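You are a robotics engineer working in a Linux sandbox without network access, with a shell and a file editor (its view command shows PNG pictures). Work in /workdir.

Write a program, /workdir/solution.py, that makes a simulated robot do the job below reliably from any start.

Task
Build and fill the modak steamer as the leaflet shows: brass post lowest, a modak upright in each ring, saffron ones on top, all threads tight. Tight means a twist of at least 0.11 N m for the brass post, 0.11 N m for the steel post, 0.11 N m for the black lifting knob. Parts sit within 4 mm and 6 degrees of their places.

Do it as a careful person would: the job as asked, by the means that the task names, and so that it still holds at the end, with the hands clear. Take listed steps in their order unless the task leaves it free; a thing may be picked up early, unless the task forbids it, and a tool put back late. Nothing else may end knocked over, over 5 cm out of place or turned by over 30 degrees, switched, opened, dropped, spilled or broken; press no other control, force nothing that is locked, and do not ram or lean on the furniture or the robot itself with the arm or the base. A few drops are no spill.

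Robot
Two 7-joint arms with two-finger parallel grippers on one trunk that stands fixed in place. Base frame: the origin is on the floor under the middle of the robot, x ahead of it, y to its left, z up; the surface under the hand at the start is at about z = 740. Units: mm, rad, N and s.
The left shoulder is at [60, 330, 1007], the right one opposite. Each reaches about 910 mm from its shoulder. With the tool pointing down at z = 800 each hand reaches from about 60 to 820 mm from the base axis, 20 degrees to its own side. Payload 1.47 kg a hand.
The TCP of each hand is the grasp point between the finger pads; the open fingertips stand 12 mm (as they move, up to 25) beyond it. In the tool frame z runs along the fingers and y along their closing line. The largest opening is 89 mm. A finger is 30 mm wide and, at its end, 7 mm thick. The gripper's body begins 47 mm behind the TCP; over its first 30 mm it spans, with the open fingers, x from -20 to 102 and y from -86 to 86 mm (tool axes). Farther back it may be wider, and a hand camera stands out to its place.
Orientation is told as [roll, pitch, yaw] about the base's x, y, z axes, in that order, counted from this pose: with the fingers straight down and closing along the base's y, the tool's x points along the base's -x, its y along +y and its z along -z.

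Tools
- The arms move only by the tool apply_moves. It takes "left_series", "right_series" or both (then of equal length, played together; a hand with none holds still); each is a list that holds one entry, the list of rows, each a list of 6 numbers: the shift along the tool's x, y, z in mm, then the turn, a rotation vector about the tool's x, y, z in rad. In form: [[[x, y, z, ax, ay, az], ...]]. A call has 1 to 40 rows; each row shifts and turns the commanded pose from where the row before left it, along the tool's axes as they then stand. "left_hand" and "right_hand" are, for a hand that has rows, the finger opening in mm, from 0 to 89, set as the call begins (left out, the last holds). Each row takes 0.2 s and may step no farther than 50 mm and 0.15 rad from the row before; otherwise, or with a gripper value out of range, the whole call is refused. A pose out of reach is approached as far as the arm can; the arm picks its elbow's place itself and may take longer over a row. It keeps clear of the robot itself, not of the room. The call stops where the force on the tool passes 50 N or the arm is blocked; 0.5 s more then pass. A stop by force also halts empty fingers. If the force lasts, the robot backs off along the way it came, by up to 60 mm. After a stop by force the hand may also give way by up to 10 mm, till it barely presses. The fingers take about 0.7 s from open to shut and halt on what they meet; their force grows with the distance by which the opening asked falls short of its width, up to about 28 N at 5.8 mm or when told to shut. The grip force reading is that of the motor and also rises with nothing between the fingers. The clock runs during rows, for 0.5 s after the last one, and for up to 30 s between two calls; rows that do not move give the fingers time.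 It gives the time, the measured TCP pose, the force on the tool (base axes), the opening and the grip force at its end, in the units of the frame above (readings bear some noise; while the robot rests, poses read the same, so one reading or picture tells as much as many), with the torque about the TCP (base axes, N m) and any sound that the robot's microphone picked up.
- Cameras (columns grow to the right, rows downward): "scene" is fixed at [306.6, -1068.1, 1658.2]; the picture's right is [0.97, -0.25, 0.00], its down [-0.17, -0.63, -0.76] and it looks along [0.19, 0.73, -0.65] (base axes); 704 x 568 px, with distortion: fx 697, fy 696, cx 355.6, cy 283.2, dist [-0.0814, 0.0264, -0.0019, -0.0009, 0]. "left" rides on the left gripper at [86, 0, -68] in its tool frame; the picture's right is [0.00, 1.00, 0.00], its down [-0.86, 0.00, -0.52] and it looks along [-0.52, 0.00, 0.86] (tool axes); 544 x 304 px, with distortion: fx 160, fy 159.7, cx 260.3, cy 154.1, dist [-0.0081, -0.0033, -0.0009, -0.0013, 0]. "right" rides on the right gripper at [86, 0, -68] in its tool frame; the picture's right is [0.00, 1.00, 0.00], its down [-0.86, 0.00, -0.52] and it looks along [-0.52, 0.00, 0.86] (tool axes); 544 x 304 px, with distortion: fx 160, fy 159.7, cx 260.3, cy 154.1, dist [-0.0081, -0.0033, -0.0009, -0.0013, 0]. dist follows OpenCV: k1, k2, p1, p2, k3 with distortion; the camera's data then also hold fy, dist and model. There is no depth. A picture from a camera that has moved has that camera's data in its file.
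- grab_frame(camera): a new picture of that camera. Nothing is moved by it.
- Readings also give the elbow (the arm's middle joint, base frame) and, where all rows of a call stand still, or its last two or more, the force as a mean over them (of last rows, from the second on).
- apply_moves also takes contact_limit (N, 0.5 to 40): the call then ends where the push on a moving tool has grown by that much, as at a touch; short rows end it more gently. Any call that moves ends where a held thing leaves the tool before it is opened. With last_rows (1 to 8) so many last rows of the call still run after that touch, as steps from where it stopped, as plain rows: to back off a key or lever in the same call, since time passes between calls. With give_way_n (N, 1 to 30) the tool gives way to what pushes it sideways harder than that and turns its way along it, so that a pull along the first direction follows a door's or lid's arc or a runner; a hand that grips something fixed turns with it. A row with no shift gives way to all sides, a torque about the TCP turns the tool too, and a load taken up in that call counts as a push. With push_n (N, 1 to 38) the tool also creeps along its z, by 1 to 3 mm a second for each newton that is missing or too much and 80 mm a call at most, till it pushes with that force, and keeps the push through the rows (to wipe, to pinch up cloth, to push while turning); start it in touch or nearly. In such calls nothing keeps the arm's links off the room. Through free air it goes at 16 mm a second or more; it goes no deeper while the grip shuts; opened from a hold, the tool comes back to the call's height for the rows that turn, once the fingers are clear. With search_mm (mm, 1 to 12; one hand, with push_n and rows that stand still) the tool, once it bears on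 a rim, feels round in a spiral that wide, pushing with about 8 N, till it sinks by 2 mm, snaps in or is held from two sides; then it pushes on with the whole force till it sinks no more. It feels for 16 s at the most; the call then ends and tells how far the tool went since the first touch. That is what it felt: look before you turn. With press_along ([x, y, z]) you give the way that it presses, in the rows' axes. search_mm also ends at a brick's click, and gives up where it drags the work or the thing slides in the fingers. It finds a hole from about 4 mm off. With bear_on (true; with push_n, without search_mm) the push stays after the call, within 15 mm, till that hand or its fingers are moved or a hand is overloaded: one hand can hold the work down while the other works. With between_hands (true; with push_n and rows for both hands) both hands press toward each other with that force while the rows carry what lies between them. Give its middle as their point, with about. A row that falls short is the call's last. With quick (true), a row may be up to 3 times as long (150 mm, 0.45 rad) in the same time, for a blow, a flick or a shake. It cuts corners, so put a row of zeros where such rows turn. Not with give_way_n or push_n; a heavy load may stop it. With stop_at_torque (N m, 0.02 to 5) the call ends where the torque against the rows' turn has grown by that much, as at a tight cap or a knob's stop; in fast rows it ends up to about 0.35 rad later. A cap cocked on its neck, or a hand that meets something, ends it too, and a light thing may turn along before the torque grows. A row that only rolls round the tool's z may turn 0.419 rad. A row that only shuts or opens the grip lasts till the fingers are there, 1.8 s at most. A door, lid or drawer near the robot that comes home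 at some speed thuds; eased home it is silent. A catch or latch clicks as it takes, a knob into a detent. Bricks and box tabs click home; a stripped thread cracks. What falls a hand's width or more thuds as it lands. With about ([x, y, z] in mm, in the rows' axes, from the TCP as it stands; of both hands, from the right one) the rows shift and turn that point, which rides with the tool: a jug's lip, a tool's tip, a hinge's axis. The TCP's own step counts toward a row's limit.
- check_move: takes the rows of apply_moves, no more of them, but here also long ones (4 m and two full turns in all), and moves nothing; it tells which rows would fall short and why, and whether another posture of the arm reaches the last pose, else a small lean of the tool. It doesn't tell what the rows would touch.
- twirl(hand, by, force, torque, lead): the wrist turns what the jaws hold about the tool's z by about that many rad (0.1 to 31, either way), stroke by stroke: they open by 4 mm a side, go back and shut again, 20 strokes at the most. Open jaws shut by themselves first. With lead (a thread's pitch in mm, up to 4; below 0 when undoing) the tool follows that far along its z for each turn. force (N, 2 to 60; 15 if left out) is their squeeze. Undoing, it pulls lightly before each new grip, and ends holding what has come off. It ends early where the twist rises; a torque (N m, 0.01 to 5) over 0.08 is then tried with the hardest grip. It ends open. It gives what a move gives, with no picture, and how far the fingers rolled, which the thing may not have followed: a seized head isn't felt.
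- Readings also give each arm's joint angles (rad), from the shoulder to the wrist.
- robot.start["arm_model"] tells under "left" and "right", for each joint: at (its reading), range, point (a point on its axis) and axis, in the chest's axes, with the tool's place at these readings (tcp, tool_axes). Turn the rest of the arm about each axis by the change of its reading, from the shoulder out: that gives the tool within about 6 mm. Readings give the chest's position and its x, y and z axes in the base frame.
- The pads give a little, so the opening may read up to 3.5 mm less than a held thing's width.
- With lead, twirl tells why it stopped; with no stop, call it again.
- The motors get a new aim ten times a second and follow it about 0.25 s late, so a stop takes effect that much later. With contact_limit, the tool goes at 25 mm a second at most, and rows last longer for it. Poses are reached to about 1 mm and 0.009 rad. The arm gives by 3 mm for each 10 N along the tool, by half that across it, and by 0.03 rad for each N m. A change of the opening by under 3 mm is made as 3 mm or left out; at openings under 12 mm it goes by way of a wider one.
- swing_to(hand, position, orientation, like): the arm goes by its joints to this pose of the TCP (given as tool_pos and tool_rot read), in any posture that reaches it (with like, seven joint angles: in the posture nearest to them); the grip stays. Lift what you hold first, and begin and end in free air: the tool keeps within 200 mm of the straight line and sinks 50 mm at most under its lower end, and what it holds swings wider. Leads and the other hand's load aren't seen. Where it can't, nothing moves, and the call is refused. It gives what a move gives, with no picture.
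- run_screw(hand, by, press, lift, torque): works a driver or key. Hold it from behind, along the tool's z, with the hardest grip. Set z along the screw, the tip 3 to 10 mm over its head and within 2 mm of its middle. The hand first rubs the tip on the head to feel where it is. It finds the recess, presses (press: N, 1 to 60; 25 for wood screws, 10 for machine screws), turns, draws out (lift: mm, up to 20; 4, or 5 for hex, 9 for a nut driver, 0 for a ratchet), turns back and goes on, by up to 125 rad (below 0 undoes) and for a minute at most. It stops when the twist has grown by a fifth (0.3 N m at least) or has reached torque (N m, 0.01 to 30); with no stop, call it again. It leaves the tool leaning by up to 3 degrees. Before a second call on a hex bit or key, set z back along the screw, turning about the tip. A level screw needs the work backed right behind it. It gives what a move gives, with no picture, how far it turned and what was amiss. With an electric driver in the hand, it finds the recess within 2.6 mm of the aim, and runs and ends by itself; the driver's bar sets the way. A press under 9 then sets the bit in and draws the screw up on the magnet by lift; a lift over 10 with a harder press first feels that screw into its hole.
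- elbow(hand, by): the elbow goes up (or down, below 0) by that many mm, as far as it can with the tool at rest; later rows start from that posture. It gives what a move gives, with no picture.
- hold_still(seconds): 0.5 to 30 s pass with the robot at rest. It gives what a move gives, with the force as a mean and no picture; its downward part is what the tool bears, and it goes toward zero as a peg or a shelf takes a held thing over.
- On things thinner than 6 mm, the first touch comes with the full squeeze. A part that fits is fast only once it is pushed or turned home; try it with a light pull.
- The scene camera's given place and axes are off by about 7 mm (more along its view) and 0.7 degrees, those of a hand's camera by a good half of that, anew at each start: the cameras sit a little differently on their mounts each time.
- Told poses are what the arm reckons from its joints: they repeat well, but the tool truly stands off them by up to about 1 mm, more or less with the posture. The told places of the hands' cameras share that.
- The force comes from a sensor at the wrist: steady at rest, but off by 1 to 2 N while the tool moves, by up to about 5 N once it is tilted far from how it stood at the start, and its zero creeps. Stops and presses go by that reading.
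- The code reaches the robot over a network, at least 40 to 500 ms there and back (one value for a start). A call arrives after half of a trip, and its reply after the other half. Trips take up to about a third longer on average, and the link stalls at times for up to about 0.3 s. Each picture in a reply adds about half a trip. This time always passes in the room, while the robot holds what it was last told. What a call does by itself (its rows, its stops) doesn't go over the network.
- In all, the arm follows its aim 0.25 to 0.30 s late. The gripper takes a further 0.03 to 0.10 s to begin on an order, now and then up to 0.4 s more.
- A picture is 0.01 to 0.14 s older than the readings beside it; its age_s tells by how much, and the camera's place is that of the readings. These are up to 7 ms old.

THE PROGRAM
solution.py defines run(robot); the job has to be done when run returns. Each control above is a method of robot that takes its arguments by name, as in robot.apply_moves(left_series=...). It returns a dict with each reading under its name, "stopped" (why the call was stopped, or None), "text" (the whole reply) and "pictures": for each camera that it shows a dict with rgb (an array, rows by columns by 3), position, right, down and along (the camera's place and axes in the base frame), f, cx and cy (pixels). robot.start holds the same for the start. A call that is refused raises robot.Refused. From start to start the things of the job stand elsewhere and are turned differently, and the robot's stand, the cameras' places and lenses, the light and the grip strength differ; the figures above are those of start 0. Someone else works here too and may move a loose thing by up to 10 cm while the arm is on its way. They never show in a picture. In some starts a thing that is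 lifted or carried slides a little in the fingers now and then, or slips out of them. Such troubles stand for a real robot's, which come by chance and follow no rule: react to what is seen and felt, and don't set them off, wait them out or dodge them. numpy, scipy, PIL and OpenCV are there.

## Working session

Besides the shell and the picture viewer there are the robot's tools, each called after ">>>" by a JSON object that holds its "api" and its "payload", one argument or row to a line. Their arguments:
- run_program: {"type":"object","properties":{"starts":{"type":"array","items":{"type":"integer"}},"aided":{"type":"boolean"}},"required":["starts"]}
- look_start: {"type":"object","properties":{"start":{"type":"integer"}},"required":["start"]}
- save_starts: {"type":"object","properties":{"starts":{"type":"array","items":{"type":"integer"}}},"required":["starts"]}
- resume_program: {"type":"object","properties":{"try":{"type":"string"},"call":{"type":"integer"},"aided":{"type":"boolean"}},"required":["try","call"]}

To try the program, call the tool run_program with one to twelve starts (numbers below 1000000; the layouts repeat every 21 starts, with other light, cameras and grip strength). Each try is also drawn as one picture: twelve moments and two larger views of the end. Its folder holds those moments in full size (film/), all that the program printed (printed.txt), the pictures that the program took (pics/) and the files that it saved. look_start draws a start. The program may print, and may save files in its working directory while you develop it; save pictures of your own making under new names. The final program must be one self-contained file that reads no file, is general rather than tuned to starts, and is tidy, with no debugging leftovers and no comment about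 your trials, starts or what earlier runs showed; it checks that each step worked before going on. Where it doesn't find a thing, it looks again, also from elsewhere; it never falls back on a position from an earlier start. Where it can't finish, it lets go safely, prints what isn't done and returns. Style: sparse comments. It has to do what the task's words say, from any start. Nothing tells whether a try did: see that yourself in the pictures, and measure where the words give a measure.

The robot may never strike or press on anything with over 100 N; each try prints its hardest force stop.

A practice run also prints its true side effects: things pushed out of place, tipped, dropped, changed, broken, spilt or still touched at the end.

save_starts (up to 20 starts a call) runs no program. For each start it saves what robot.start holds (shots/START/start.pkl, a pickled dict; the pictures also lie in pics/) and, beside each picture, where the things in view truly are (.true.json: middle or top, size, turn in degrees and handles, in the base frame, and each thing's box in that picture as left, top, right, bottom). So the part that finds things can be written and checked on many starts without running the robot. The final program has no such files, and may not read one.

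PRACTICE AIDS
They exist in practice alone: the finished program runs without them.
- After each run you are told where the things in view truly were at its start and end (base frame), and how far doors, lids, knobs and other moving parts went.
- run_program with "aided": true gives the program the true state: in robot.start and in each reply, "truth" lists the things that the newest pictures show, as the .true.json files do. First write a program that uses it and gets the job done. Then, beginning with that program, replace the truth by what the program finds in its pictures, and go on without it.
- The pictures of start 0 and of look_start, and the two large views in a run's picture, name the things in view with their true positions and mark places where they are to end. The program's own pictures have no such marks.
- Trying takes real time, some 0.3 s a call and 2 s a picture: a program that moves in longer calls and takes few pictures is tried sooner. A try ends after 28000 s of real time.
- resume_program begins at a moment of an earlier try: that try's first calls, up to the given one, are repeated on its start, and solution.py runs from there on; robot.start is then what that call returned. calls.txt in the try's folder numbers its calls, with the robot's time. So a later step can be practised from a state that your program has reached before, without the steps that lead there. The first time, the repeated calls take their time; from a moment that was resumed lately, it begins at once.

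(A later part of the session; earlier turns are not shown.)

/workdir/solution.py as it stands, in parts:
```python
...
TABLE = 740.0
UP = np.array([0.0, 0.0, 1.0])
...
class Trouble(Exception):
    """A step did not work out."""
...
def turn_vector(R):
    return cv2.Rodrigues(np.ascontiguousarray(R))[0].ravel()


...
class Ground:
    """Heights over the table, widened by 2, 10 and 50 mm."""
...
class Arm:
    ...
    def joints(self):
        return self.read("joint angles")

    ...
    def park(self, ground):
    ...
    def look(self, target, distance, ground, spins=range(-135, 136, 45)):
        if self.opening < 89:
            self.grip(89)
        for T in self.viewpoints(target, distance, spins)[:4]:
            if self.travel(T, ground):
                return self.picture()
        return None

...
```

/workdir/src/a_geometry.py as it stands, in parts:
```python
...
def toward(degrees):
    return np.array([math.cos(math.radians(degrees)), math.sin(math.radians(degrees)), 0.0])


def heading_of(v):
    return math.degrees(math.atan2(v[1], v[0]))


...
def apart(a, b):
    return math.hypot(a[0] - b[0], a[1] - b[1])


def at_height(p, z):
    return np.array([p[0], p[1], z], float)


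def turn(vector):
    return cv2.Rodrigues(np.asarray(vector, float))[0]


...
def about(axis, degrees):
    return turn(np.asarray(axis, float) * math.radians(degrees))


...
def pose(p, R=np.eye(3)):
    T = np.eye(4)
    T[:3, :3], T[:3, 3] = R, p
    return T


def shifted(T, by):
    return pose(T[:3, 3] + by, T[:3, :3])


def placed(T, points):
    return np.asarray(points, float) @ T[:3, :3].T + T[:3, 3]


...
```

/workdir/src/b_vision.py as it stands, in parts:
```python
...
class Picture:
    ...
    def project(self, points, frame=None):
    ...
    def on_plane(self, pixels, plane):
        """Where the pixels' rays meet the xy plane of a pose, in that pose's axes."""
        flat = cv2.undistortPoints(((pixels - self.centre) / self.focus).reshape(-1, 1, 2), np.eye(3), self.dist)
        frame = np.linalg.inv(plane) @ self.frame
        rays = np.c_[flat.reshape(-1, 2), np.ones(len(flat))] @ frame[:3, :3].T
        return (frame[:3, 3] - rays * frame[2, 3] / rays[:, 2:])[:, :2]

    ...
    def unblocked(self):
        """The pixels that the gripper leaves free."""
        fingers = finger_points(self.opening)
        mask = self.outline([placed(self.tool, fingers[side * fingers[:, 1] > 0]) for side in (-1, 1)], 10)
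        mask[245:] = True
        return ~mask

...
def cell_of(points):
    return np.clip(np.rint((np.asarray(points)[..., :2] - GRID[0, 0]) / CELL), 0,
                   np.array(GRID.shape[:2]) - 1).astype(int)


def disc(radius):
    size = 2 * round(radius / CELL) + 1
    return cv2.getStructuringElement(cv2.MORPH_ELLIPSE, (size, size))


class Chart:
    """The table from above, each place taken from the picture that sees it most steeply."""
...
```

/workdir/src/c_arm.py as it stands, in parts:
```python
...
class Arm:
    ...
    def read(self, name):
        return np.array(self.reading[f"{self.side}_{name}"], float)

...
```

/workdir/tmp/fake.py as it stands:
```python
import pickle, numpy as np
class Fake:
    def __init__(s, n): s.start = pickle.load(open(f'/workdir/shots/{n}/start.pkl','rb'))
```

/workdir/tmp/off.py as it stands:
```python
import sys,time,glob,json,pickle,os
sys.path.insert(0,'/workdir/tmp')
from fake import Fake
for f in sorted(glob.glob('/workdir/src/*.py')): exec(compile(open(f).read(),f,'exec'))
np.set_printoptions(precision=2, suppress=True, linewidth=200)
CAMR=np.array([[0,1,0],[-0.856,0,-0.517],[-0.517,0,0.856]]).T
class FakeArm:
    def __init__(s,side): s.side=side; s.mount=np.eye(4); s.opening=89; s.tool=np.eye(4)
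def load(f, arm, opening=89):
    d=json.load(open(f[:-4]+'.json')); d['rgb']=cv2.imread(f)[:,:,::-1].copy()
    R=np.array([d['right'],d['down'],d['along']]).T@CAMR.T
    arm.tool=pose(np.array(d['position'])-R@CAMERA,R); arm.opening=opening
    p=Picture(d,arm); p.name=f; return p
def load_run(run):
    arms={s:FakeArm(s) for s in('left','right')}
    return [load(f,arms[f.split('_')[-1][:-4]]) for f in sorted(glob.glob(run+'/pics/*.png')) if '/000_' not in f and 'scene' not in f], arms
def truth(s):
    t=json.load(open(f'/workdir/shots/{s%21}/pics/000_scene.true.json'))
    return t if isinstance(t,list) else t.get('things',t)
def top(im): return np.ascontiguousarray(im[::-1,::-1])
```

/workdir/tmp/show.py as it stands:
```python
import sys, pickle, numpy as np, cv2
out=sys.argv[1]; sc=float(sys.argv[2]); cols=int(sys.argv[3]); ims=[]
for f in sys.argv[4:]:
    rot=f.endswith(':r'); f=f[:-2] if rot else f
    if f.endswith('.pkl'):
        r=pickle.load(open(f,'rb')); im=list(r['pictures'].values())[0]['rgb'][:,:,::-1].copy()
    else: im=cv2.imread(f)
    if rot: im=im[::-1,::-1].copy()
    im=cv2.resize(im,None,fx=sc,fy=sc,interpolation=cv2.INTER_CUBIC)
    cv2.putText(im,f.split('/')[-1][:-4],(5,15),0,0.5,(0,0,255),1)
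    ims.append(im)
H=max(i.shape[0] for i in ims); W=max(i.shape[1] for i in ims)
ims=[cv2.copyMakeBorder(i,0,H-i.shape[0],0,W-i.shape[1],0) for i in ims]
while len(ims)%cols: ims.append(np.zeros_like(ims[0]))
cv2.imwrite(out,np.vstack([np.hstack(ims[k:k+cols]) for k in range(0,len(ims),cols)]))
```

View /workdir/tmp/a.png

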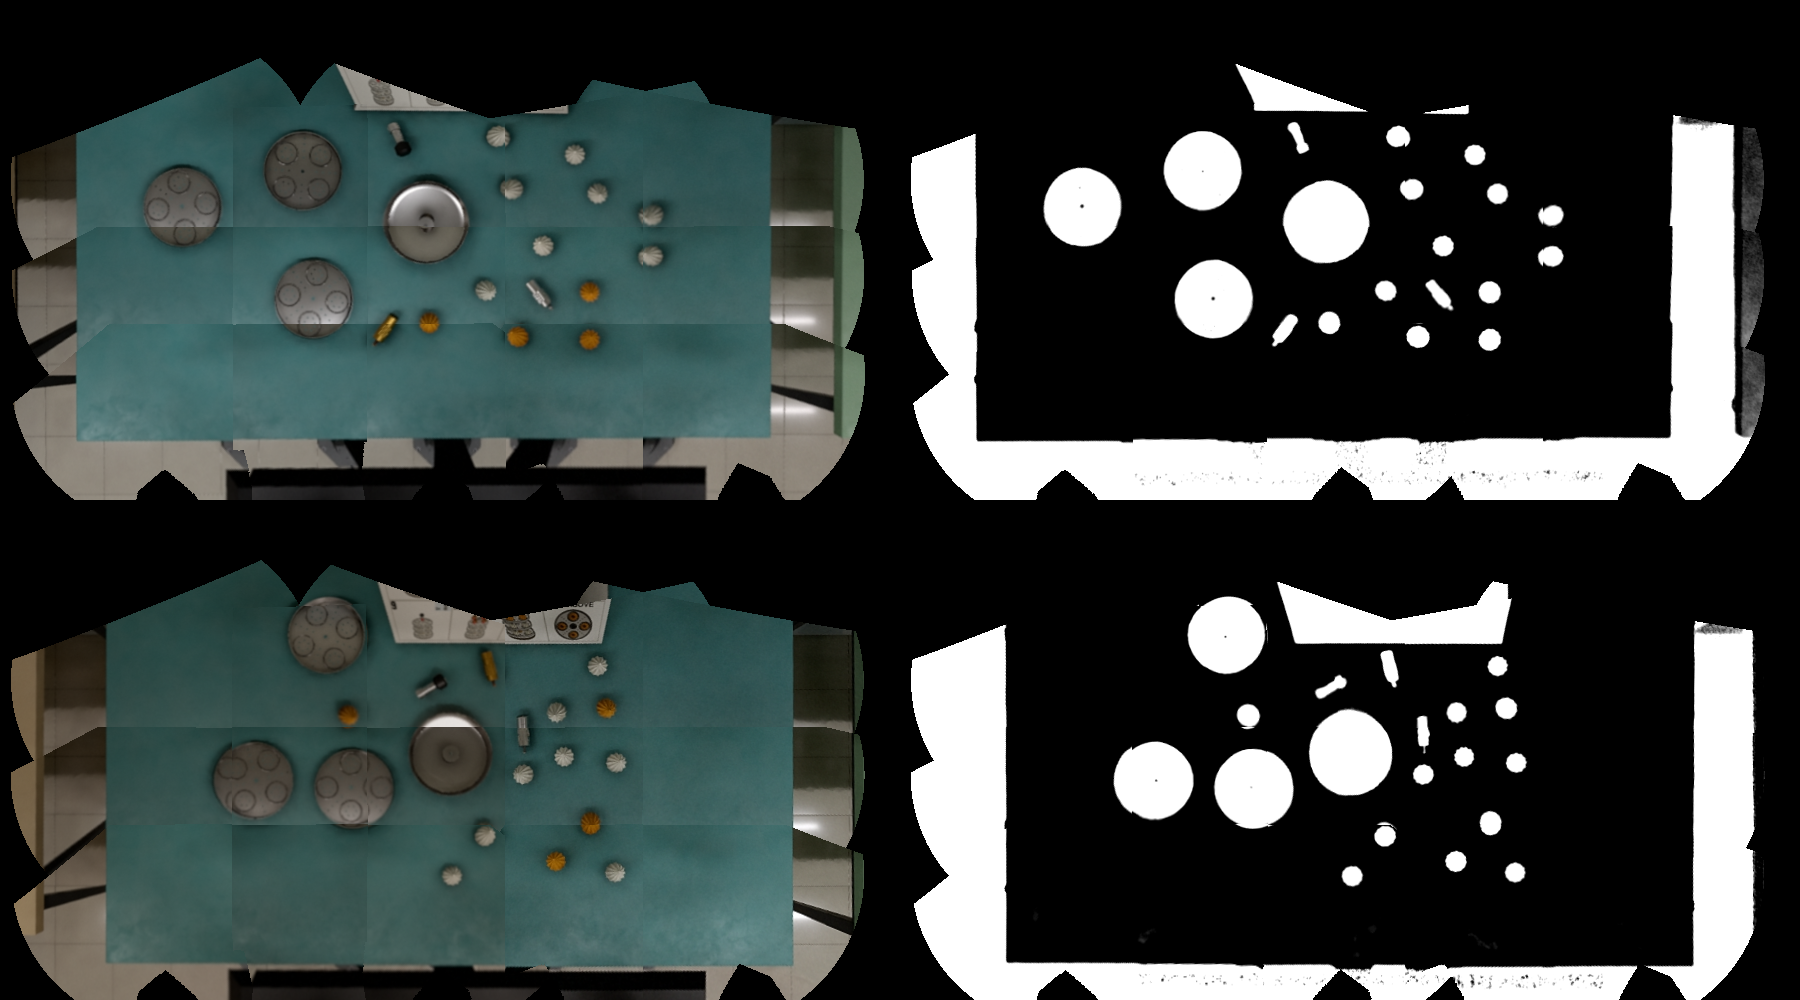

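```bash
cd /workdir && cat > src/b_world.py <<'EOF'

# ---------------------------------------------------------------- parts

# Each solid is a list of convex pieces, each a list of (radius, height) turned about the z axis.
POST = [[(11, 0), (11, 60)], [(2.5, 60), (2.5, 72)]]
KNOB = [[(11, 0), (11, 15)], [(9, 15), (9, 44)], [(9, 44), (16, 49), (16, 62), (11, 67)]]
MODAK = [[(15.5, 0), (18, 5), (18.8, 12), (17.2, 19), (13, 26), (6.5, 34)], [(6.5, 34), (2.5, 41), (2.3, 43)]]
PLATE = [[(76, 0), (78, 15)]]
BASE = [[(80, 0), (83, 24)], [(15, 0), (15, 32)], [(2.5, 32), (2.5, 46)]]
SOLIDS = {"brass post": POST, "steel post": POST, "knob": KNOB, "white modak": MODAK, "saffron modak": MODAK,
          "plate": PLATE, "base": BASE}
RODS = ("brass post", "steel post", "knob")
FLOOR = 1.6
BOSS = TABLE + 32
STOREY = 60 + FLOOR
RINGS = np.array([50 * toward(a) for a in range(0, 360, 90)])
HOLES = np.array([r * toward(a) for a in range(45, 360, 90) for r in (28, 42, 56, 68)]
                 + [ring + 11 * toward(a) for ring in RINGS for a in range(0, 360, 60)]) + FLOOR * UP


def surface(solid, T, around=32):
    circle = np.array([toward(a) for a in np.arange(around) * 360 / around])
    return [placed(T, np.vstack([r * circle + z * UP for r, z in piece])) for piece in solid]


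@dataclass(eq=False)
class Thing:
    """Something on the table; if it lies on its side, heading is where its top points."""
    kind: str
    at: np.ndarray
    heading: float = 0.0
    lying: bool = False

    @property
    def solid(self):
        return SOLIDS.get(self.kind, MODAK)

    @property
    def radius(self):
        return 38 if self.lying and self.kind in RODS else max(r for piece in self.solid for r, _ in piece) + 2

    @property
    def frame(self):
        """The pose of the middle of its foot, with z along its axis."""
        if not self.lying:
            return pose(at_height(self.at, TABLE), about(UP, self.heading))
        rise, middle, height = ((0, 36, 11) if self.solid is POST else (6, 34, 14.5) if self.solid is KNOB
                                else (-31, 13, 19.5))
        R = about(UP, self.heading) @ about([0, 1, 0], 90 - rise)
        return pose(at_height(self.at, TABLE + height) - middle * R[:, 2], R)

    @property
    def parts(self):
        return surface(self.solid, self.frame)


def hull_cells(points):
    return cv2.convexHull(cell_of(points)[:, ::-1].astype(np.int32).copy())


def raise_to(heights, points):
    patch = np.zeros(heights.shape, np.uint8)
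    cv2.fillConvexPoly(patch, hull_cells(points), 1)
    np.maximum(heights, np.float32(points[:, 2].max() - TABLE), out=heights, where=patch > 0)


# ---------------------------------------------------------------- finding things

def things_in(chart):
    """The things that a chart shows whole, and the cells of all else that is not bare table."""
    gaps, _ = ndimage.label(chart.cover < 0.5)
    mask = (np.bincount(gaps.ravel()) < 120)[gaps] | (gaps == 0)
    mask = cv2.morphologyEx(mask.astype(np.uint8), cv2.MORPH_OPEN, np.ones((2, 2), np.uint8), anchor=(0, 0)) > 0
    mask = np.roll(mask, (1, 1), (0, 1))
    bare = chart.seen & ~mask
    light = np.median(chart.rgb[bare], axis=0) if bare.any() else np.ones(3)
    red, blue = chart.rgb[..., 0], chart.rgb[..., 2]
    yellow, black = red - blue > 0.35 * (red + blue) + 4, chart.rgb.max(axis=2) < 0.38 * light[1]
    depth = cv2.distanceTransform(mask.astype(np.uint8), cv2.DIST_L2, cv2.DIST_MASK_PRECISE) * CELL
    peaks = np.argwhere((depth > 15) & (depth == cv2.dilate(depth, disc(14))))
    things = []
    for i, j in sorted(peaks, key=lambda cell: -depth[tuple(cell)]):
        r = depth[i, j]
        if not mask[i, j] or 25 < r < 68 or r > 96:
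            continue
        n = int(r / CELL) + 8
        part = np.s_[max(i - n, 0):i + n + 1, max(j - n, 0):j + n + 1]
        away = np.linalg.norm(GRID[part] - GRID[i, j], axis=2)
        inside, ring = away < r + 5, (away > r + 5) & (away < r + 10)
        if not chart.seen[part][inside].all() or mask[part][ring].mean() > 0.27:
            continue
        own = inside & mask[part]
        if r > 60:
            kind = "base" if math.sqrt(own.sum() / math.pi) * CELL > 82.6 else "plate"
        elif black[part][away < r - 3].mean() < 0.3:
            kind = "saffron modak" if yellow[part][own].mean() > 0.4 else "white modak"
        else:
            continue
        things.append(Thing(kind, GRID[part][own].mean(axis=0)))
        mask[part][inside] = False
    blobs, _ = ndimage.label(mask, np.ones((3, 3)))
    unseen = set(np.unique(blobs[cv2.dilate((~chart.seen).astype(np.uint8), disc(3)) > 0]))
    for label, part in enumerate(ndimage.find_objects(blobs), 1):
        own = blobs[part] == label
        area = own.sum() * CELL ** 2
        if label in unseen or area > 4000:
            continue
        mask[part][own] = False
        if area < 220 or depth[part][own].max() < 5:
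            continue
        points = GRID[part][own]
        spread, axes = np.linalg.eigh(np.cov(points.T))
        length = math.sqrt(12 * spread[1])
        kind = ("other" if area > 2600 or length > 95 else "brass post" if yellow[part][own].mean() > 0.4
                else "knob" if black[part][own].sum() * CELL ** 2 > 260 else "steel post")
        things.append(Thing(kind, points.mean(axis=0), heading_of(axes[:, 1]), length > 45 and kind in RODS))
    return things, mask


def fit_outline(picture, thing):
    """The thing moved to where its outline agrees best with the picture, and the share that still disagrees."""
    pixels = picture.project(np.vstack(thing.parts))
    low = np.clip(pixels.min(axis=0) - 14, 0, np.array(picture.rgb.shape[1::-1]) - 2).astype(int)
    high = np.clip(pixels.max(axis=0) + 14, low + 2, picture.rgb.shape[1::-1]).astype(int)
    box = np.s_[low[1]:high[1], low[0]:high[0]]
    cover, free = picture.cover[box], picture.unblocked[box]

    def varied(x):
        return Thing(thing.kind, thing.at + 2 * x[:2], thing.heading + 4 * x[2:].sum(), thing.lying)

    def drawn(x):
        fine = np.zeros(4 * np.array(cover.shape), np.uint8)
        for points in varied(x).parts:
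            corners = np.rint(16 * (4 * (picture.project(points) - low) + 1.5)).astype(np.int32)
            cv2.fillConvexPoly(fine, cv2.convexHull(corners), 255, shift=4)
        coarse = cv2.resize(fine, cover.shape[::-1], interpolation=cv2.INTER_AREA)
        return cv2.GaussianBlur(coarse.astype(np.float32) / 255, (0, 0), 0.8)

    x = np.zeros(3 if thing.lying else 2)
    for size in (1.0, 0.4):
        simplex = np.vstack([x, x + size * np.eye(len(x))])
        x = minimize(lambda x: ((drawn(x) - cover)[free] ** 2).sum(), x, method="Nelder-Mead",
                     options={"initial_simplex": simplex, "xatol": 0.02, "fatol": 0.05}).x
    shape = drawn(x)
    near = free & (cv2.dilate(shape, np.ones((11, 11))) > 0.5)
    return varied(x), ((shape - cover)[near] ** 2).sum() / max(shape[free].sum(), 1.0)


def dark_spots(picture):
    grey = np.log(picture.rgb[..., 0].astype(np.float32) + 12)
    dip = cv2.GaussianBlur(grey, (0, 0), 2.4) - cv2.GaussianBlur(grey, (0, 0), 1.0)
    soft = cv2.GaussianBlur(grey, (0, 0), 1.3)
    xx, yy, xy = (cv2.Sobel(soft, -1, *order) for order in ((2, 0), (0, 2), (1, 1)))
    hollow = (xx + yy) / 2 - np.hypot((xx - yy) / 2, xy)
    v, u = np.nonzero(((hollow == ndimage.maximum_filter(hollow, 5)) & (hollow > 0.035))[2:-2, 2:-2])
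    u, v = u + 2, v + 2

    def peak(before, after):
        return np.clip((after - before) / np.maximum(2 * (2 * dip[v, u] - after - before), 1e-6), -1, 1)

    return np.c_[u + peak(dip[v, u - 1], dip[v, u + 1]), v + peak(dip[v - 1, u], dip[v + 1, u])]


def nudged(T, x):
    """A pose shifted by x[:3] and turned by x[3:] hundredths of a radian, in its own axes."""
    return T @ pose(x[:3], turn(np.asarray(x[3:6]) / 100))


def find_plate(picture, guesses, yaws, within, free=range(6)):
    """A plate's pose from its holes, near one of the guessed poses, with the holes that were matched and their pixels."""
    spots, best = dark_spots(picture), (0, None)
    if len(spots) < 8:
        return None
    bins = int(2 * within / 1.2) + 2
    for guess in guesses:
        flat = picture.on_plane(spots, shifted(guess, FLOOR * guess[:3, 2]))
        flat = flat[np.linalg.norm(flat, axis=1) < 70 + within]
        for yaw in yaws:
            votes = (flat[:, None] - (HOLES @ about(UP, yaw).T)[:, :2]).reshape(-1, 2)
            i, j = ((votes[np.abs(votes).max(axis=1) < within] + within) / 1.2).astype(int).T
            tally = np.bincount(i * bins + j, minlength=bins * bins).reshape(bins, bins)
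            tally = tally[1:, 1:] + tally[:-1, 1:] + tally[1:, :-1] + tally[:-1, :-1]
            if tally.max() > best[0]:
                offset = (np.array(np.unravel_index(tally.argmax(), tally.shape)) + 1) * 1.2 - within
                best = tally.max(), guess @ pose([*offset, 0], about(UP, yaw))
    T, axes = best[1], np.eye(6)[list(free)]
    for tolerance in (3.0, 2.0, 1.2, 1.0) if best[0] >= 7 else ():
        gaps = np.linalg.norm(picture.project(placed(T, HOLES))[:, None] - spots, axis=2)
        hit = gaps.min(axis=1) < tolerance
        if hit.sum() < 9:
            break
        holes, pixels = HOLES[hit], spots[gaps.argmin(axis=1)[hit]]
        T = nudged(T, least_squares(lambda x: (picture.project(placed(nudged(T, x @ axes), holes)) - pixels).ravel(),
                                    np.zeros(len(axes)), loss="soft_l1", f_scale=0.3).x @ axes)
    else:
        return (T, holes, pixels) if best[0] >= 7 else None
    return None


def solve_mount(sightings, plate):
    """The camera's offset from its told place, from views of one level plate; also the mean miss in pixels."""
    def misses(x):
        T = nudged(plate, [x[6], x[7], x[8], 0, 0, x[9]])
        return np.concatenate([(picture.project(placed(T, holes), nudged(picture.told, x)) - pixels).ravel()
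                               for picture, holes, pixels in sightings] + [x[:3] / 20, x[3:6] / 2, 6 * x[8:9]])

    fit = least_squares(misses, np.zeros(10), loss="soft_l1", f_scale=0.5)
    return nudged(np.eye(4), fit.x), np.abs(fit.fun).mean()

EOF
cat > tmp/t3.py <<'EOF'
exec(open('/workdir/tmp/off.py').read())
for run in sys.argv[1:]:
    ps,arms=load_run(run); c=Chart(ps[:15]); t=time.time(); th,m=things_in(c); print(run,time.time()-t)
    tr=truth(int(run.split('start')[1]))
    for x in th:
        d=[(apart(x.at,o['centre']),o['name']) for o in tr]
        print(x.kind,x.at,round(x.heading),x.lying,'%.1f %s'%min(d))
EOF
python3 tmp/t3.py runs/018_start1 runs/018_start8
```

```text
runs/018_start1 0.050595998764038086
base [704.65  97.  ] 0 False 7.3 steamer base
plate [550.69 321.64] 0 False 5.9 steamer plate
plate [734.43 583.98] 0 False 5.5 steamer plate
plate [807.97 343.4 ] 0 False 6.0 steamer plate
saffron modak [ 564.4  -230.44] 0 False 5.1 saffron modak
saffron modak [475.13 -87.14] 0 False 3.2 saffron modak
saffron modak [503.15  90.28] 0 False 5.3 saffron modak
saffron modak [ 469.35 -230.61] 0 False 3.4 saffron modak
white modak [875.63 -47.35] 0 False 5.7 white modak
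white modak [ 636.44 -354.23] 0 False 4.4 white modak
white modak [770.55 -74.72] 0 False 4.7 white modak
white modak [567.46 -22.5 ] 0 False 5.7 white modak
white modak [ 656.83 -137.5 ] 0 False 2.9 white modak
white modak [ 717.6  -354.75] 0 False 5.6 white modak
white modak [ 761.16 -246.17] 0 False 4.2 white modak
white modak [ 839.03 -200.94] 0 False 3.2 white modak
brass post [490.4  179.26] 144 True 90.6 saffron modak
steel post [ 559.09 -129.65] -141 True 95.3 white modak
knob [873.95 152.36] -156 True 185.4 steamer base
runs/018_start8 0.04989957809448242
base [642.78  47.94] 0 False 3.8 steamer base
plate [571.96 240.78] 0 False 5.2 steamer plate
plate [587.94 441.84] 0 False 3.8 steamer plate
plate [878.78 295.99] 0 False 6.0 steamer plate
saffron modak [717.17 252.2 ] 0 False 3.4 saffron modak
saffron modak [ 502.51 -232.14] 0 False 6.5 saffron modak
saffron modak [ 732.24 -263.76] 0 False 5.8 saffron modak
saffron modak [ 426.06 -163.17] 0 False 7.3 saffron modak
white modak [396.85  44.41] 0 False 6.4 white modak
white modak [477.06 -21.24] 0 False 7.0 white modak
white modak [599.97 -97.74] 0 False 8.0 white modak
white modak [ 724.16 -164.31] 0 False 5.0 white modak
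white modak [ 404.04 -281.24] 0 False 7.0 white modak
white modak [ 816.66 -246.41] 0 False 7.4 white modak
white modak [ 623.28 -283.68] 0 False 6.7 white modak
white modak [ 635.37 -179.46] 0 False 7.8 white modak
steel post [686.05 -97.15] -175 True 78.6 white modak
knob [774.47  86.52] 120 True 134.3 steamer base
brass post [814.68 -30.92] -166 True 157.4 white modak
```

```bash
cd /workdir && cat > src/d_scene.py <<'EOF'

# ---------------------------------------------------------------- the table and what is known of it

LEVEL = (0, 1, 5)


class Workshop:
    def __init__(self, robot):
        self.arms = [Arm(robot, "left"), Arm(robot, "right")]
        self.things, self.scenery = [], np.ones(GRID.shape[:2], bool)
        self.top = None
        self.above_top = []
        self.working = None

    def stack_parts(self):
        if self.top is None:
            return []
        height = self.top[2, 3] - TABLE
        parts = surface([[(84, -height), (84, 24 - height), (79, 15)]], self.top)
        return parts + [points for solid, T in self.above_top for points in surface(solid, T)]

    def ground(self, without=None):
        far = self.scenery & (GRID[..., 0] > 780)
        heights = np.where(far, np.minimum(20 + 1.8 * CELL * far.cumsum(axis=0), 280), 45 * self.scenery)
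        heights = heights.astype(np.float32)
        parts = self.stack_parts()
        if parts:
            raise_to(heights, parts[0])
            heights[np.linalg.norm(GRID - self.top[:2, 3], axis=2) < 78] = self.top[2, 3] - TABLE + FLOOR + 1
        for points in parts[1:] + [p for thing in self.things if thing is not without for p in thing.parts]:
            raise_to(heights, points)
        return Ground(heights)

    def note(self, pictures):
        """Brings the list of things up to date wherever the pictures show the table."""
        chart = Chart(pictures, self.stack_parts())
        found, rest = things_in(chart)
        room = cv2.distanceTransform((chart.seen & ~rest).astype(np.uint8), cv2.DIST_L2, 5) * CELL
        self.things = found + [old for old in self.things if room[tuple(cell_of(old.at))] < 0.6 * old.radius
                               and all(apart(old.at, new.at) > 0.5 * max(old.radius, new.radius) for new in found)]
        return chart, rest

    def sweep(self, arm):
        rows = (620, 350, 80) if arm.shoulder[1] > 0 else (-470, -200)
        for k, y in enumerate(rows):
            for x in (400, 630, 850)[::1 - 2 * (k % 2)]:
                picture = arm.look(np.array([x, y, TABLE]), 320, self.ground())
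                if picture:
                    yield picture

    def survey(self, arm):
        chart, rest = self.note(list(self.sweep(arm)))
        self.scenery[chart.seen] = rest[chart.seen]

    def take_turn(self, arm):
        """Sends the other arm out of the way, and gives this one a fresh posture if it needs one."""
        for other in self.arms:
            if other is not arm and self.working in (other, None):
                other.park(self.ground())
        if self.working is None or abs(arm.joints[2]) > 0.75:
            arm.park(self.ground())
        self.working = arm

    def calibrate(self, arm, plate):
        """Finds how the hand's camera really sits, from a plate's holes seen from all round."""
        sightings, spins, ground = [], [], self.ground()
        for spin, distance in ((-120, 200), (-80, 150), (-40, 220), (0, 150), (40, 220), (80, 150), (120, 200)):
            picture = arm.look(plate[:3, 3], distance, ground, [spin])
            guesses = [shifted(plate, dz * UP) for dz in range(-18, 19, 3)]
            found = picture and find_plate(picture, guesses, range(0, 180, 2), 36)
            if found and len(found[1]) >= 18:
                if sightings and found[0][:3, 0] @ seen[:3, 0] < 0:
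                    found = found[0], found[1] * [-1, -1, 1], found[2]
                else:
                    seen = pose(at_height(found[0][:3, 3], plate[2, 3]), about(UP, heading_of(found[0][:3, 0])))
                sightings.append((picture, *found[1:]))
                spins.append(spin)
        if len(spins) < 3 or np.ptp(spins) < 80:
            raise Trouble("too few views of the plate to check the camera")
        mount, miss = solve_mount(sightings, seen)
        if miss > 0.6:
            raise Trouble("the views of the plate disagree")
        arm.mount, arm.calibrated = mount, True

EOF
cat > dev/x2.py <<'EOF'
def run(robot):
    import pickle
    np.set_printoptions(precision=2, suppress=True, linewidth=200)
    w = Workshop(robot); L, R = w.arms
    orig = solve_mount
    def spy(s, p):
        r = orig(s, p); print('cal', [len(x[1]) for x in s], r[0][:3, 3], turn_vector(r[0][:3, :3]) * 100, r[1]); return r
    globals()['solve_mount'] = spy
    w.take_turn(L)
    for pic in w.sweep(L):
        w.note([pic])
        if any(t.kind == 'plate' for t in w.things): break
    for arm in (L, R):
        w.take_turn(arm)
        plate = min((t for t in w.things if t.kind == 'plate'), key=lambda t: apart(t.at, arm.shoulder))
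        try: w.calibrate(arm, plate.frame)
        except Trouble as e: print(arm.side, e)
        w.survey(arm)
    print(sorted(t.kind for t in w.things), len(w.things))
    log = []
    for arm in (R, L):
        w.take_turn(arm)
        for t in list(w.things):
            if t.kind in RODS + ('base',) and min(w.arms, key=lambda a: apart(a.shoulder, t.at)) is arm:
                pic = arm.look(at_height(t.at, TABLE + 12), 190 if t.kind == 'base' else 150, w.ground())
                if pic: log.append((t.kind, t.at, t.heading, pic.told[:3, 3]))
                else: print('no view', t)
    pickle.dump(({a.side: a.mount for a in w.arms}, log), open('log.pkl', 'wb'))
EOF
cat > build.sh <<'EOF'
#!/bin/bash
cd /workdir && cat src/*.py "$@" > solution.py && python3 -m py_compile solution.py
EOF
chmod +x build.sh; ./build.sh dev/x2.py
```

```text
(no output)
```

>>> {"api": "run_program", "payload": {
  "starts": [8,17]
}}

```text
start 8: the program ran to its end; ended at 164 s after 69 calls; force stops 0; side effects: none; picture: runs/019_start8/film.png
truly, at the start (base frame, mm): steamer base middle [645.0, 51.0, 763.0], turned -95.0 degrees; steamer plate middle [575.0, 245.0, 747.0], turned -90.0 degrees; white modak middle [403.0, 46.0, 761.0], turned 65.0 degrees; white modak middle [607.0, -94.0, 761.0], turned 175.0 degrees; white modak middle [729.0, -163.0, 761.0], turned -145.0 degrees; white modak middle [630.0, -284.0, 761.0], turned 91.0 degrees; steamer plate middle [590.0, 445.0, 747.0], turned 150.0 degrees; white modak middle [411.0, -282.0, 761.0], turned -121.0 degrees; white modak middle [643.0, -178.0, 761.0], turned 47.0 degrees; white modak middle [824.0, -247.0, 761.0], turned -57.0 degrees; white modak middle [484.0, -22.0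, 761.0], turned -42.0 degrees; steamer plate middle [884.0, 299.0, 747.0], turned -68.0 degrees; saffron modak middle [720.0, 254.0, 761.0], turned -30.0 degrees; saffron modak middle [433.0, -161.0, 761.0], turned -94.0 degrees; saffron modak middle [509.0, -232.0, 761.0], turned -86.0 degrees; saffron modak middle [738.0, -264.0, 761.0], turned 48.0 degrees
truly, at the end (base frame, mm): steamer base middle [645.0, 51.0, 763.0], turned -95.0 degrees; steamer plate middle [575.0, 245.0, 747.0], turned -90.0 degrees; white modak middle [403.0, 46.0, 761.0], turned 65.0 degrees; white modak middle [607.0, -94.0, 761.0], turned 175.0 degrees; white modak middle [729.0, -163.0, 761.0], turned -145.0 degrees; white modak middle [630.0, -284.0, 761.0], turned 91.0 degrees; steamer plate middle [590.0, 445.0, 747.0], turned 150.0 degrees; white modak middle [411.0, -282.0, 761.0], turned -121.0 degrees; white modak middle [643.0, -178.0, 761.0], turned 47.0 degrees; white modak middle [824.0, -247.0, 761.0], turned -57.0 degrees; white modak middle [484.0, -22.0, 761.0], turned -42.0 degrees; steamer plate middle [884.0, 299.0, 747.0], turned -68.0 degrees; saffron modak middle [720.0, 254.0, 761.0], turned -30.0 degrees; saffron modak middle [433.0, -161.0, 761.0], turned -94.0 degrees; saffron modak middle [509.0, -232.0, 761.0], turned -86.0 degrees; saffron modak middle [738.0, -264.0, 761.0], turned 48.0 degrees
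left too few views of the plate to check the camera
cal [40, 40, 40, 40, 40, 40, 40] [ 1.39 -1.75 -6.25] [ 0.5   0.01 -0.27] 0.13191883527019163
['base', 'brass post', 'knob', 'plate', 'plate', 'plate', 'saffron modak', 'saffron modak', 'saffron modak', 'saffron modak', 'steel post', 'white modak', 'white modak', 'white modak', 'white modak', 'white modak', 'white modak', 'white modak', 'white modak'] 19

start 17: the program ran to its end; ended at 152 s after 73 calls; force stops 0; side effects: none; picture: runs/019_start17/film.png
truly, at the start (base frame, mm): steamer base middle [680.0, 34.0, 763.0], turned -87.0 degrees; steamer plate middle [458.0, 168.0, 747.0], turned -141.0 degrees; white modak middle [646.0, -186.0, 761.0], turned 158.0 degrees; white modak middle [820.0, -116.0, 761.0], turned 91.0 degrees; white modak middle [518.0, -163.0, 761.0], turned -172.0 degrees; white modak middle [729.0, -99.0, 761.0], turned -12.0 degrees; steamer plate middle [581.0, 401.0, 747.0], turned -117.0 degrees; white modak middle [444.0, -34.0, 761.0], turned -87.0 degrees; white modak middle [571.0, -241.0, 761.0], turned 19.0 degrees; white modak middle [427.0, -143.0, 761.0], turned -15.0 degrees; white modak middle [388.0, -216.0, 761.0], turned -127.0 degrees; steamer plate middle [816.0, 298.0, 747.0], turned -90.0 degrees; saffron modak middle [548.0, -54.0, 761.0], turned -142.0 degrees; saffron modak middle [593.0, -313.0, 761.0], turned -29.0 degrees; saffron modak middle [783.0, -267.0, 761.0], turned 88.0 degrees; saffron modak middle [693.0, -440.0, 761.0], turned -107.0 degrees
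truly, at the end (base frame, mm): steamer base middle [680.0, 34.0, 763.0], turned -87.0 degrees; steamer plate middle [458.0, 168.0, 747.0], turned -141.0 degrees; white modak middle [646.0, -186.0, 761.0], turned 158.0 degrees; white modak middle [820.0, -116.0, 761.0], turned 91.0 degrees; white modak middle [518.0, -163.0, 761.0], turned -172.0 degrees; white modak middle [729.0, -99.0, 761.0], turned -12.0 degrees; steamer plate middle [581.0, 401.0, 747.0], turned -117.0 degrees; white modak middle [444.0, -34.0, 761.0], turned -87.0 degrees; white modak middle [571.0, -241.0, 761.0], turned 19.0 degrees; white modak middle [427.0, -143.0, 761.0], turned -15.0 degrees; white modak middle [388.0, -216.0, 761.0], turned -127.0 degrees; steamer plate middle [816.0, 298.0, 747.0], turned -90.0 degrees; saffron modak middle [548.0, -54.0, 761.0], turned -142.0 degrees; saffron modak middle [593.0, -313.0, 761.0], turned -29.0 degrees; saffron modak middle [783.0, -267.0, 761.0], turned 88.0 degrees; saffron modak middle [693.0, -440.0, 761.0], turned -107.0 degrees
left too few views of the plate to check the camera
cal [40, 40, 40, 40, 40, 40, 40] [ 1.02 -2.57 -0.22] [0.2  0.55 0.94] 0.2443365878039232
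['base', 'brass post', 'knob', 'plate', 'plate', 'plate', 'saffron modak', 'saffron modak', 'saffron modak', 'saffron modak', 'steel post', 'white modak', 'white modak', 'white modak', 'white modak', 'white modak', 'white modak', 'white modak', 'white modak'] 19
```

```bash
cd /workdir && python3 tmp/show.py tmp/a.png 1 3 $(ls runs/019_start17/pics/*.png | grep -v 000_ | head -12)
```

```text
(no output)
```

View /workdir/tmp/a.png

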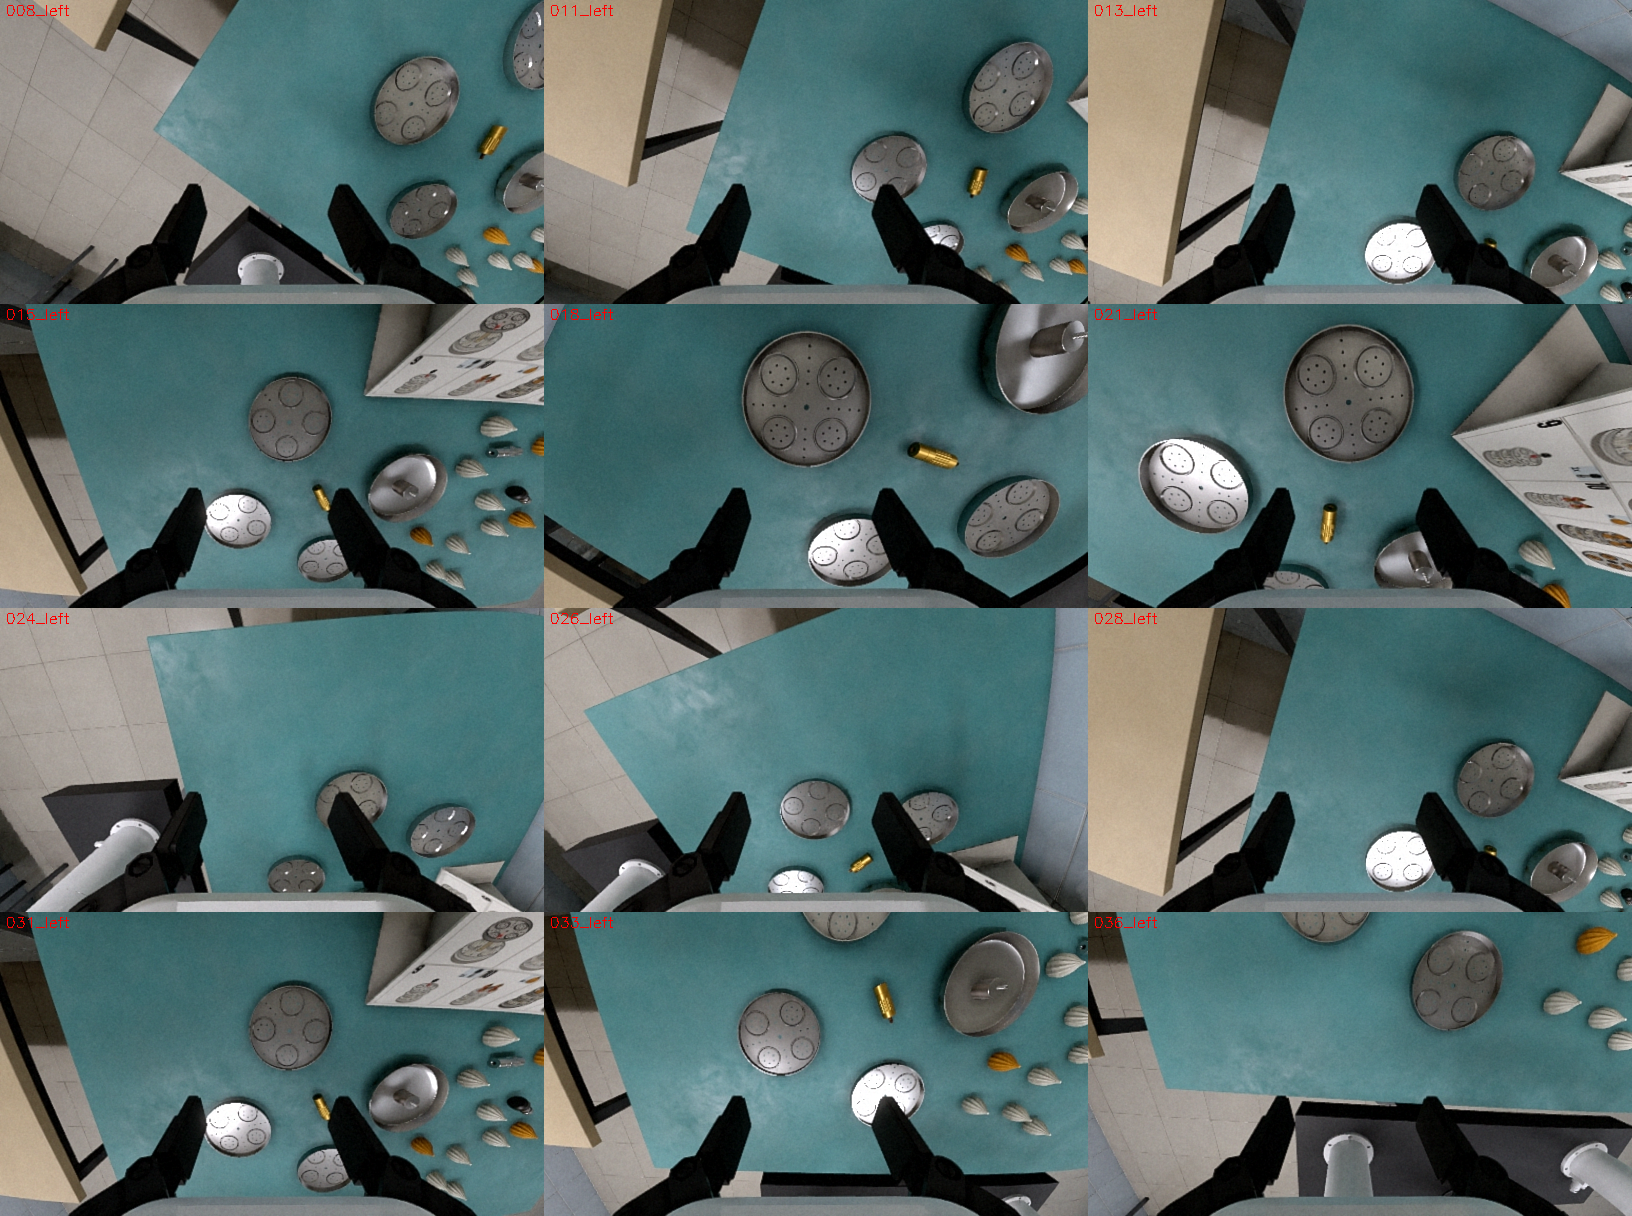

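```bash
cd /workdir && python3 - <<'EOF'
s=open('src/d_scene.py').read()
a=s.index('    def sweep'); b=s.index('    def take_turn')
s=s[:a]+'''    def survey(self, arm, pictures=None):
        if pictures is None:
            rows = (600, 340, 80) if arm.shoulder[1] > 0 else (-460, -190)
            spots = [(x, y, TABLE) for k, y in enumerate(rows) for x in (400, 630, 850)[::1 - 2 * (k % 2)]]
            ground = self.ground()
            pictures = [p for p in (arm.look(np.array(spot), 320, ground, (0, -30, 30)) for spot in spots) if p]
        chart, rest = self.note(pictures)
        self.scenery[chart.seen] = rest[chart.seen]
        return pictures

'''+s[b:]
s+='''    def ready(self, arm):
        self.take_turn(arm)
        if arm.calibrated:
            return
        pictures = self.survey(arm)
        plates = [thing.frame for thing in self.things if thing.kind == "plate"]
        plates += [] if self.top is None else [self.top]
        for plate in sorted(plates, key=lambda T: abs(apart(T[:3, 3], arm.shoulder) - 520))[:2]:
            if self.calibrate(arm, plate):
                self.survey(arm, pictures)
                return
        raise Trouble(f"found no plate to check the {arm.side} camera on")

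'''
s=s.replace('''        if len(spins) < 3 or np.ptp(spins) < 80:
            raise Trouble("too few views of the plate to check the camera")
        mount, miss = solve_mount(sightings, seen)
        if miss > 0.6:
            raise Trouble("the views of the plate disagree")
        arm.mount, arm.calibrated = mount, True
''','''        if len(spins) >= 3 and np.ptp(spins) >= 80:
            mount, miss = solve_mount(sightings, seen)
            if miss < 0.6:
                arm.mount, arm.calibrated = mount, True
        return arm.calibrated
''')
open('src/d_scene.py','w').write(s)
s=open('dev/x2.py').read()
a=s.index('    w.take_turn(L)'); b=s.index('    print(sorted')
s=s[:a]+'''    for arm in (L, R):
        try: w.ready(arm)
        except Trouble as e: print(arm.side, e)
'''+s[b:]
s=s.replace("print(sorted(t.kind for t in w.things), len(w.things))","import collections; print(dict(collections.Counter(t.kind for t in w.things)))")
open('dev/x2.py','w').write(s)
EOF
./build.sh dev/x2.py
```

```text
(no output)
```

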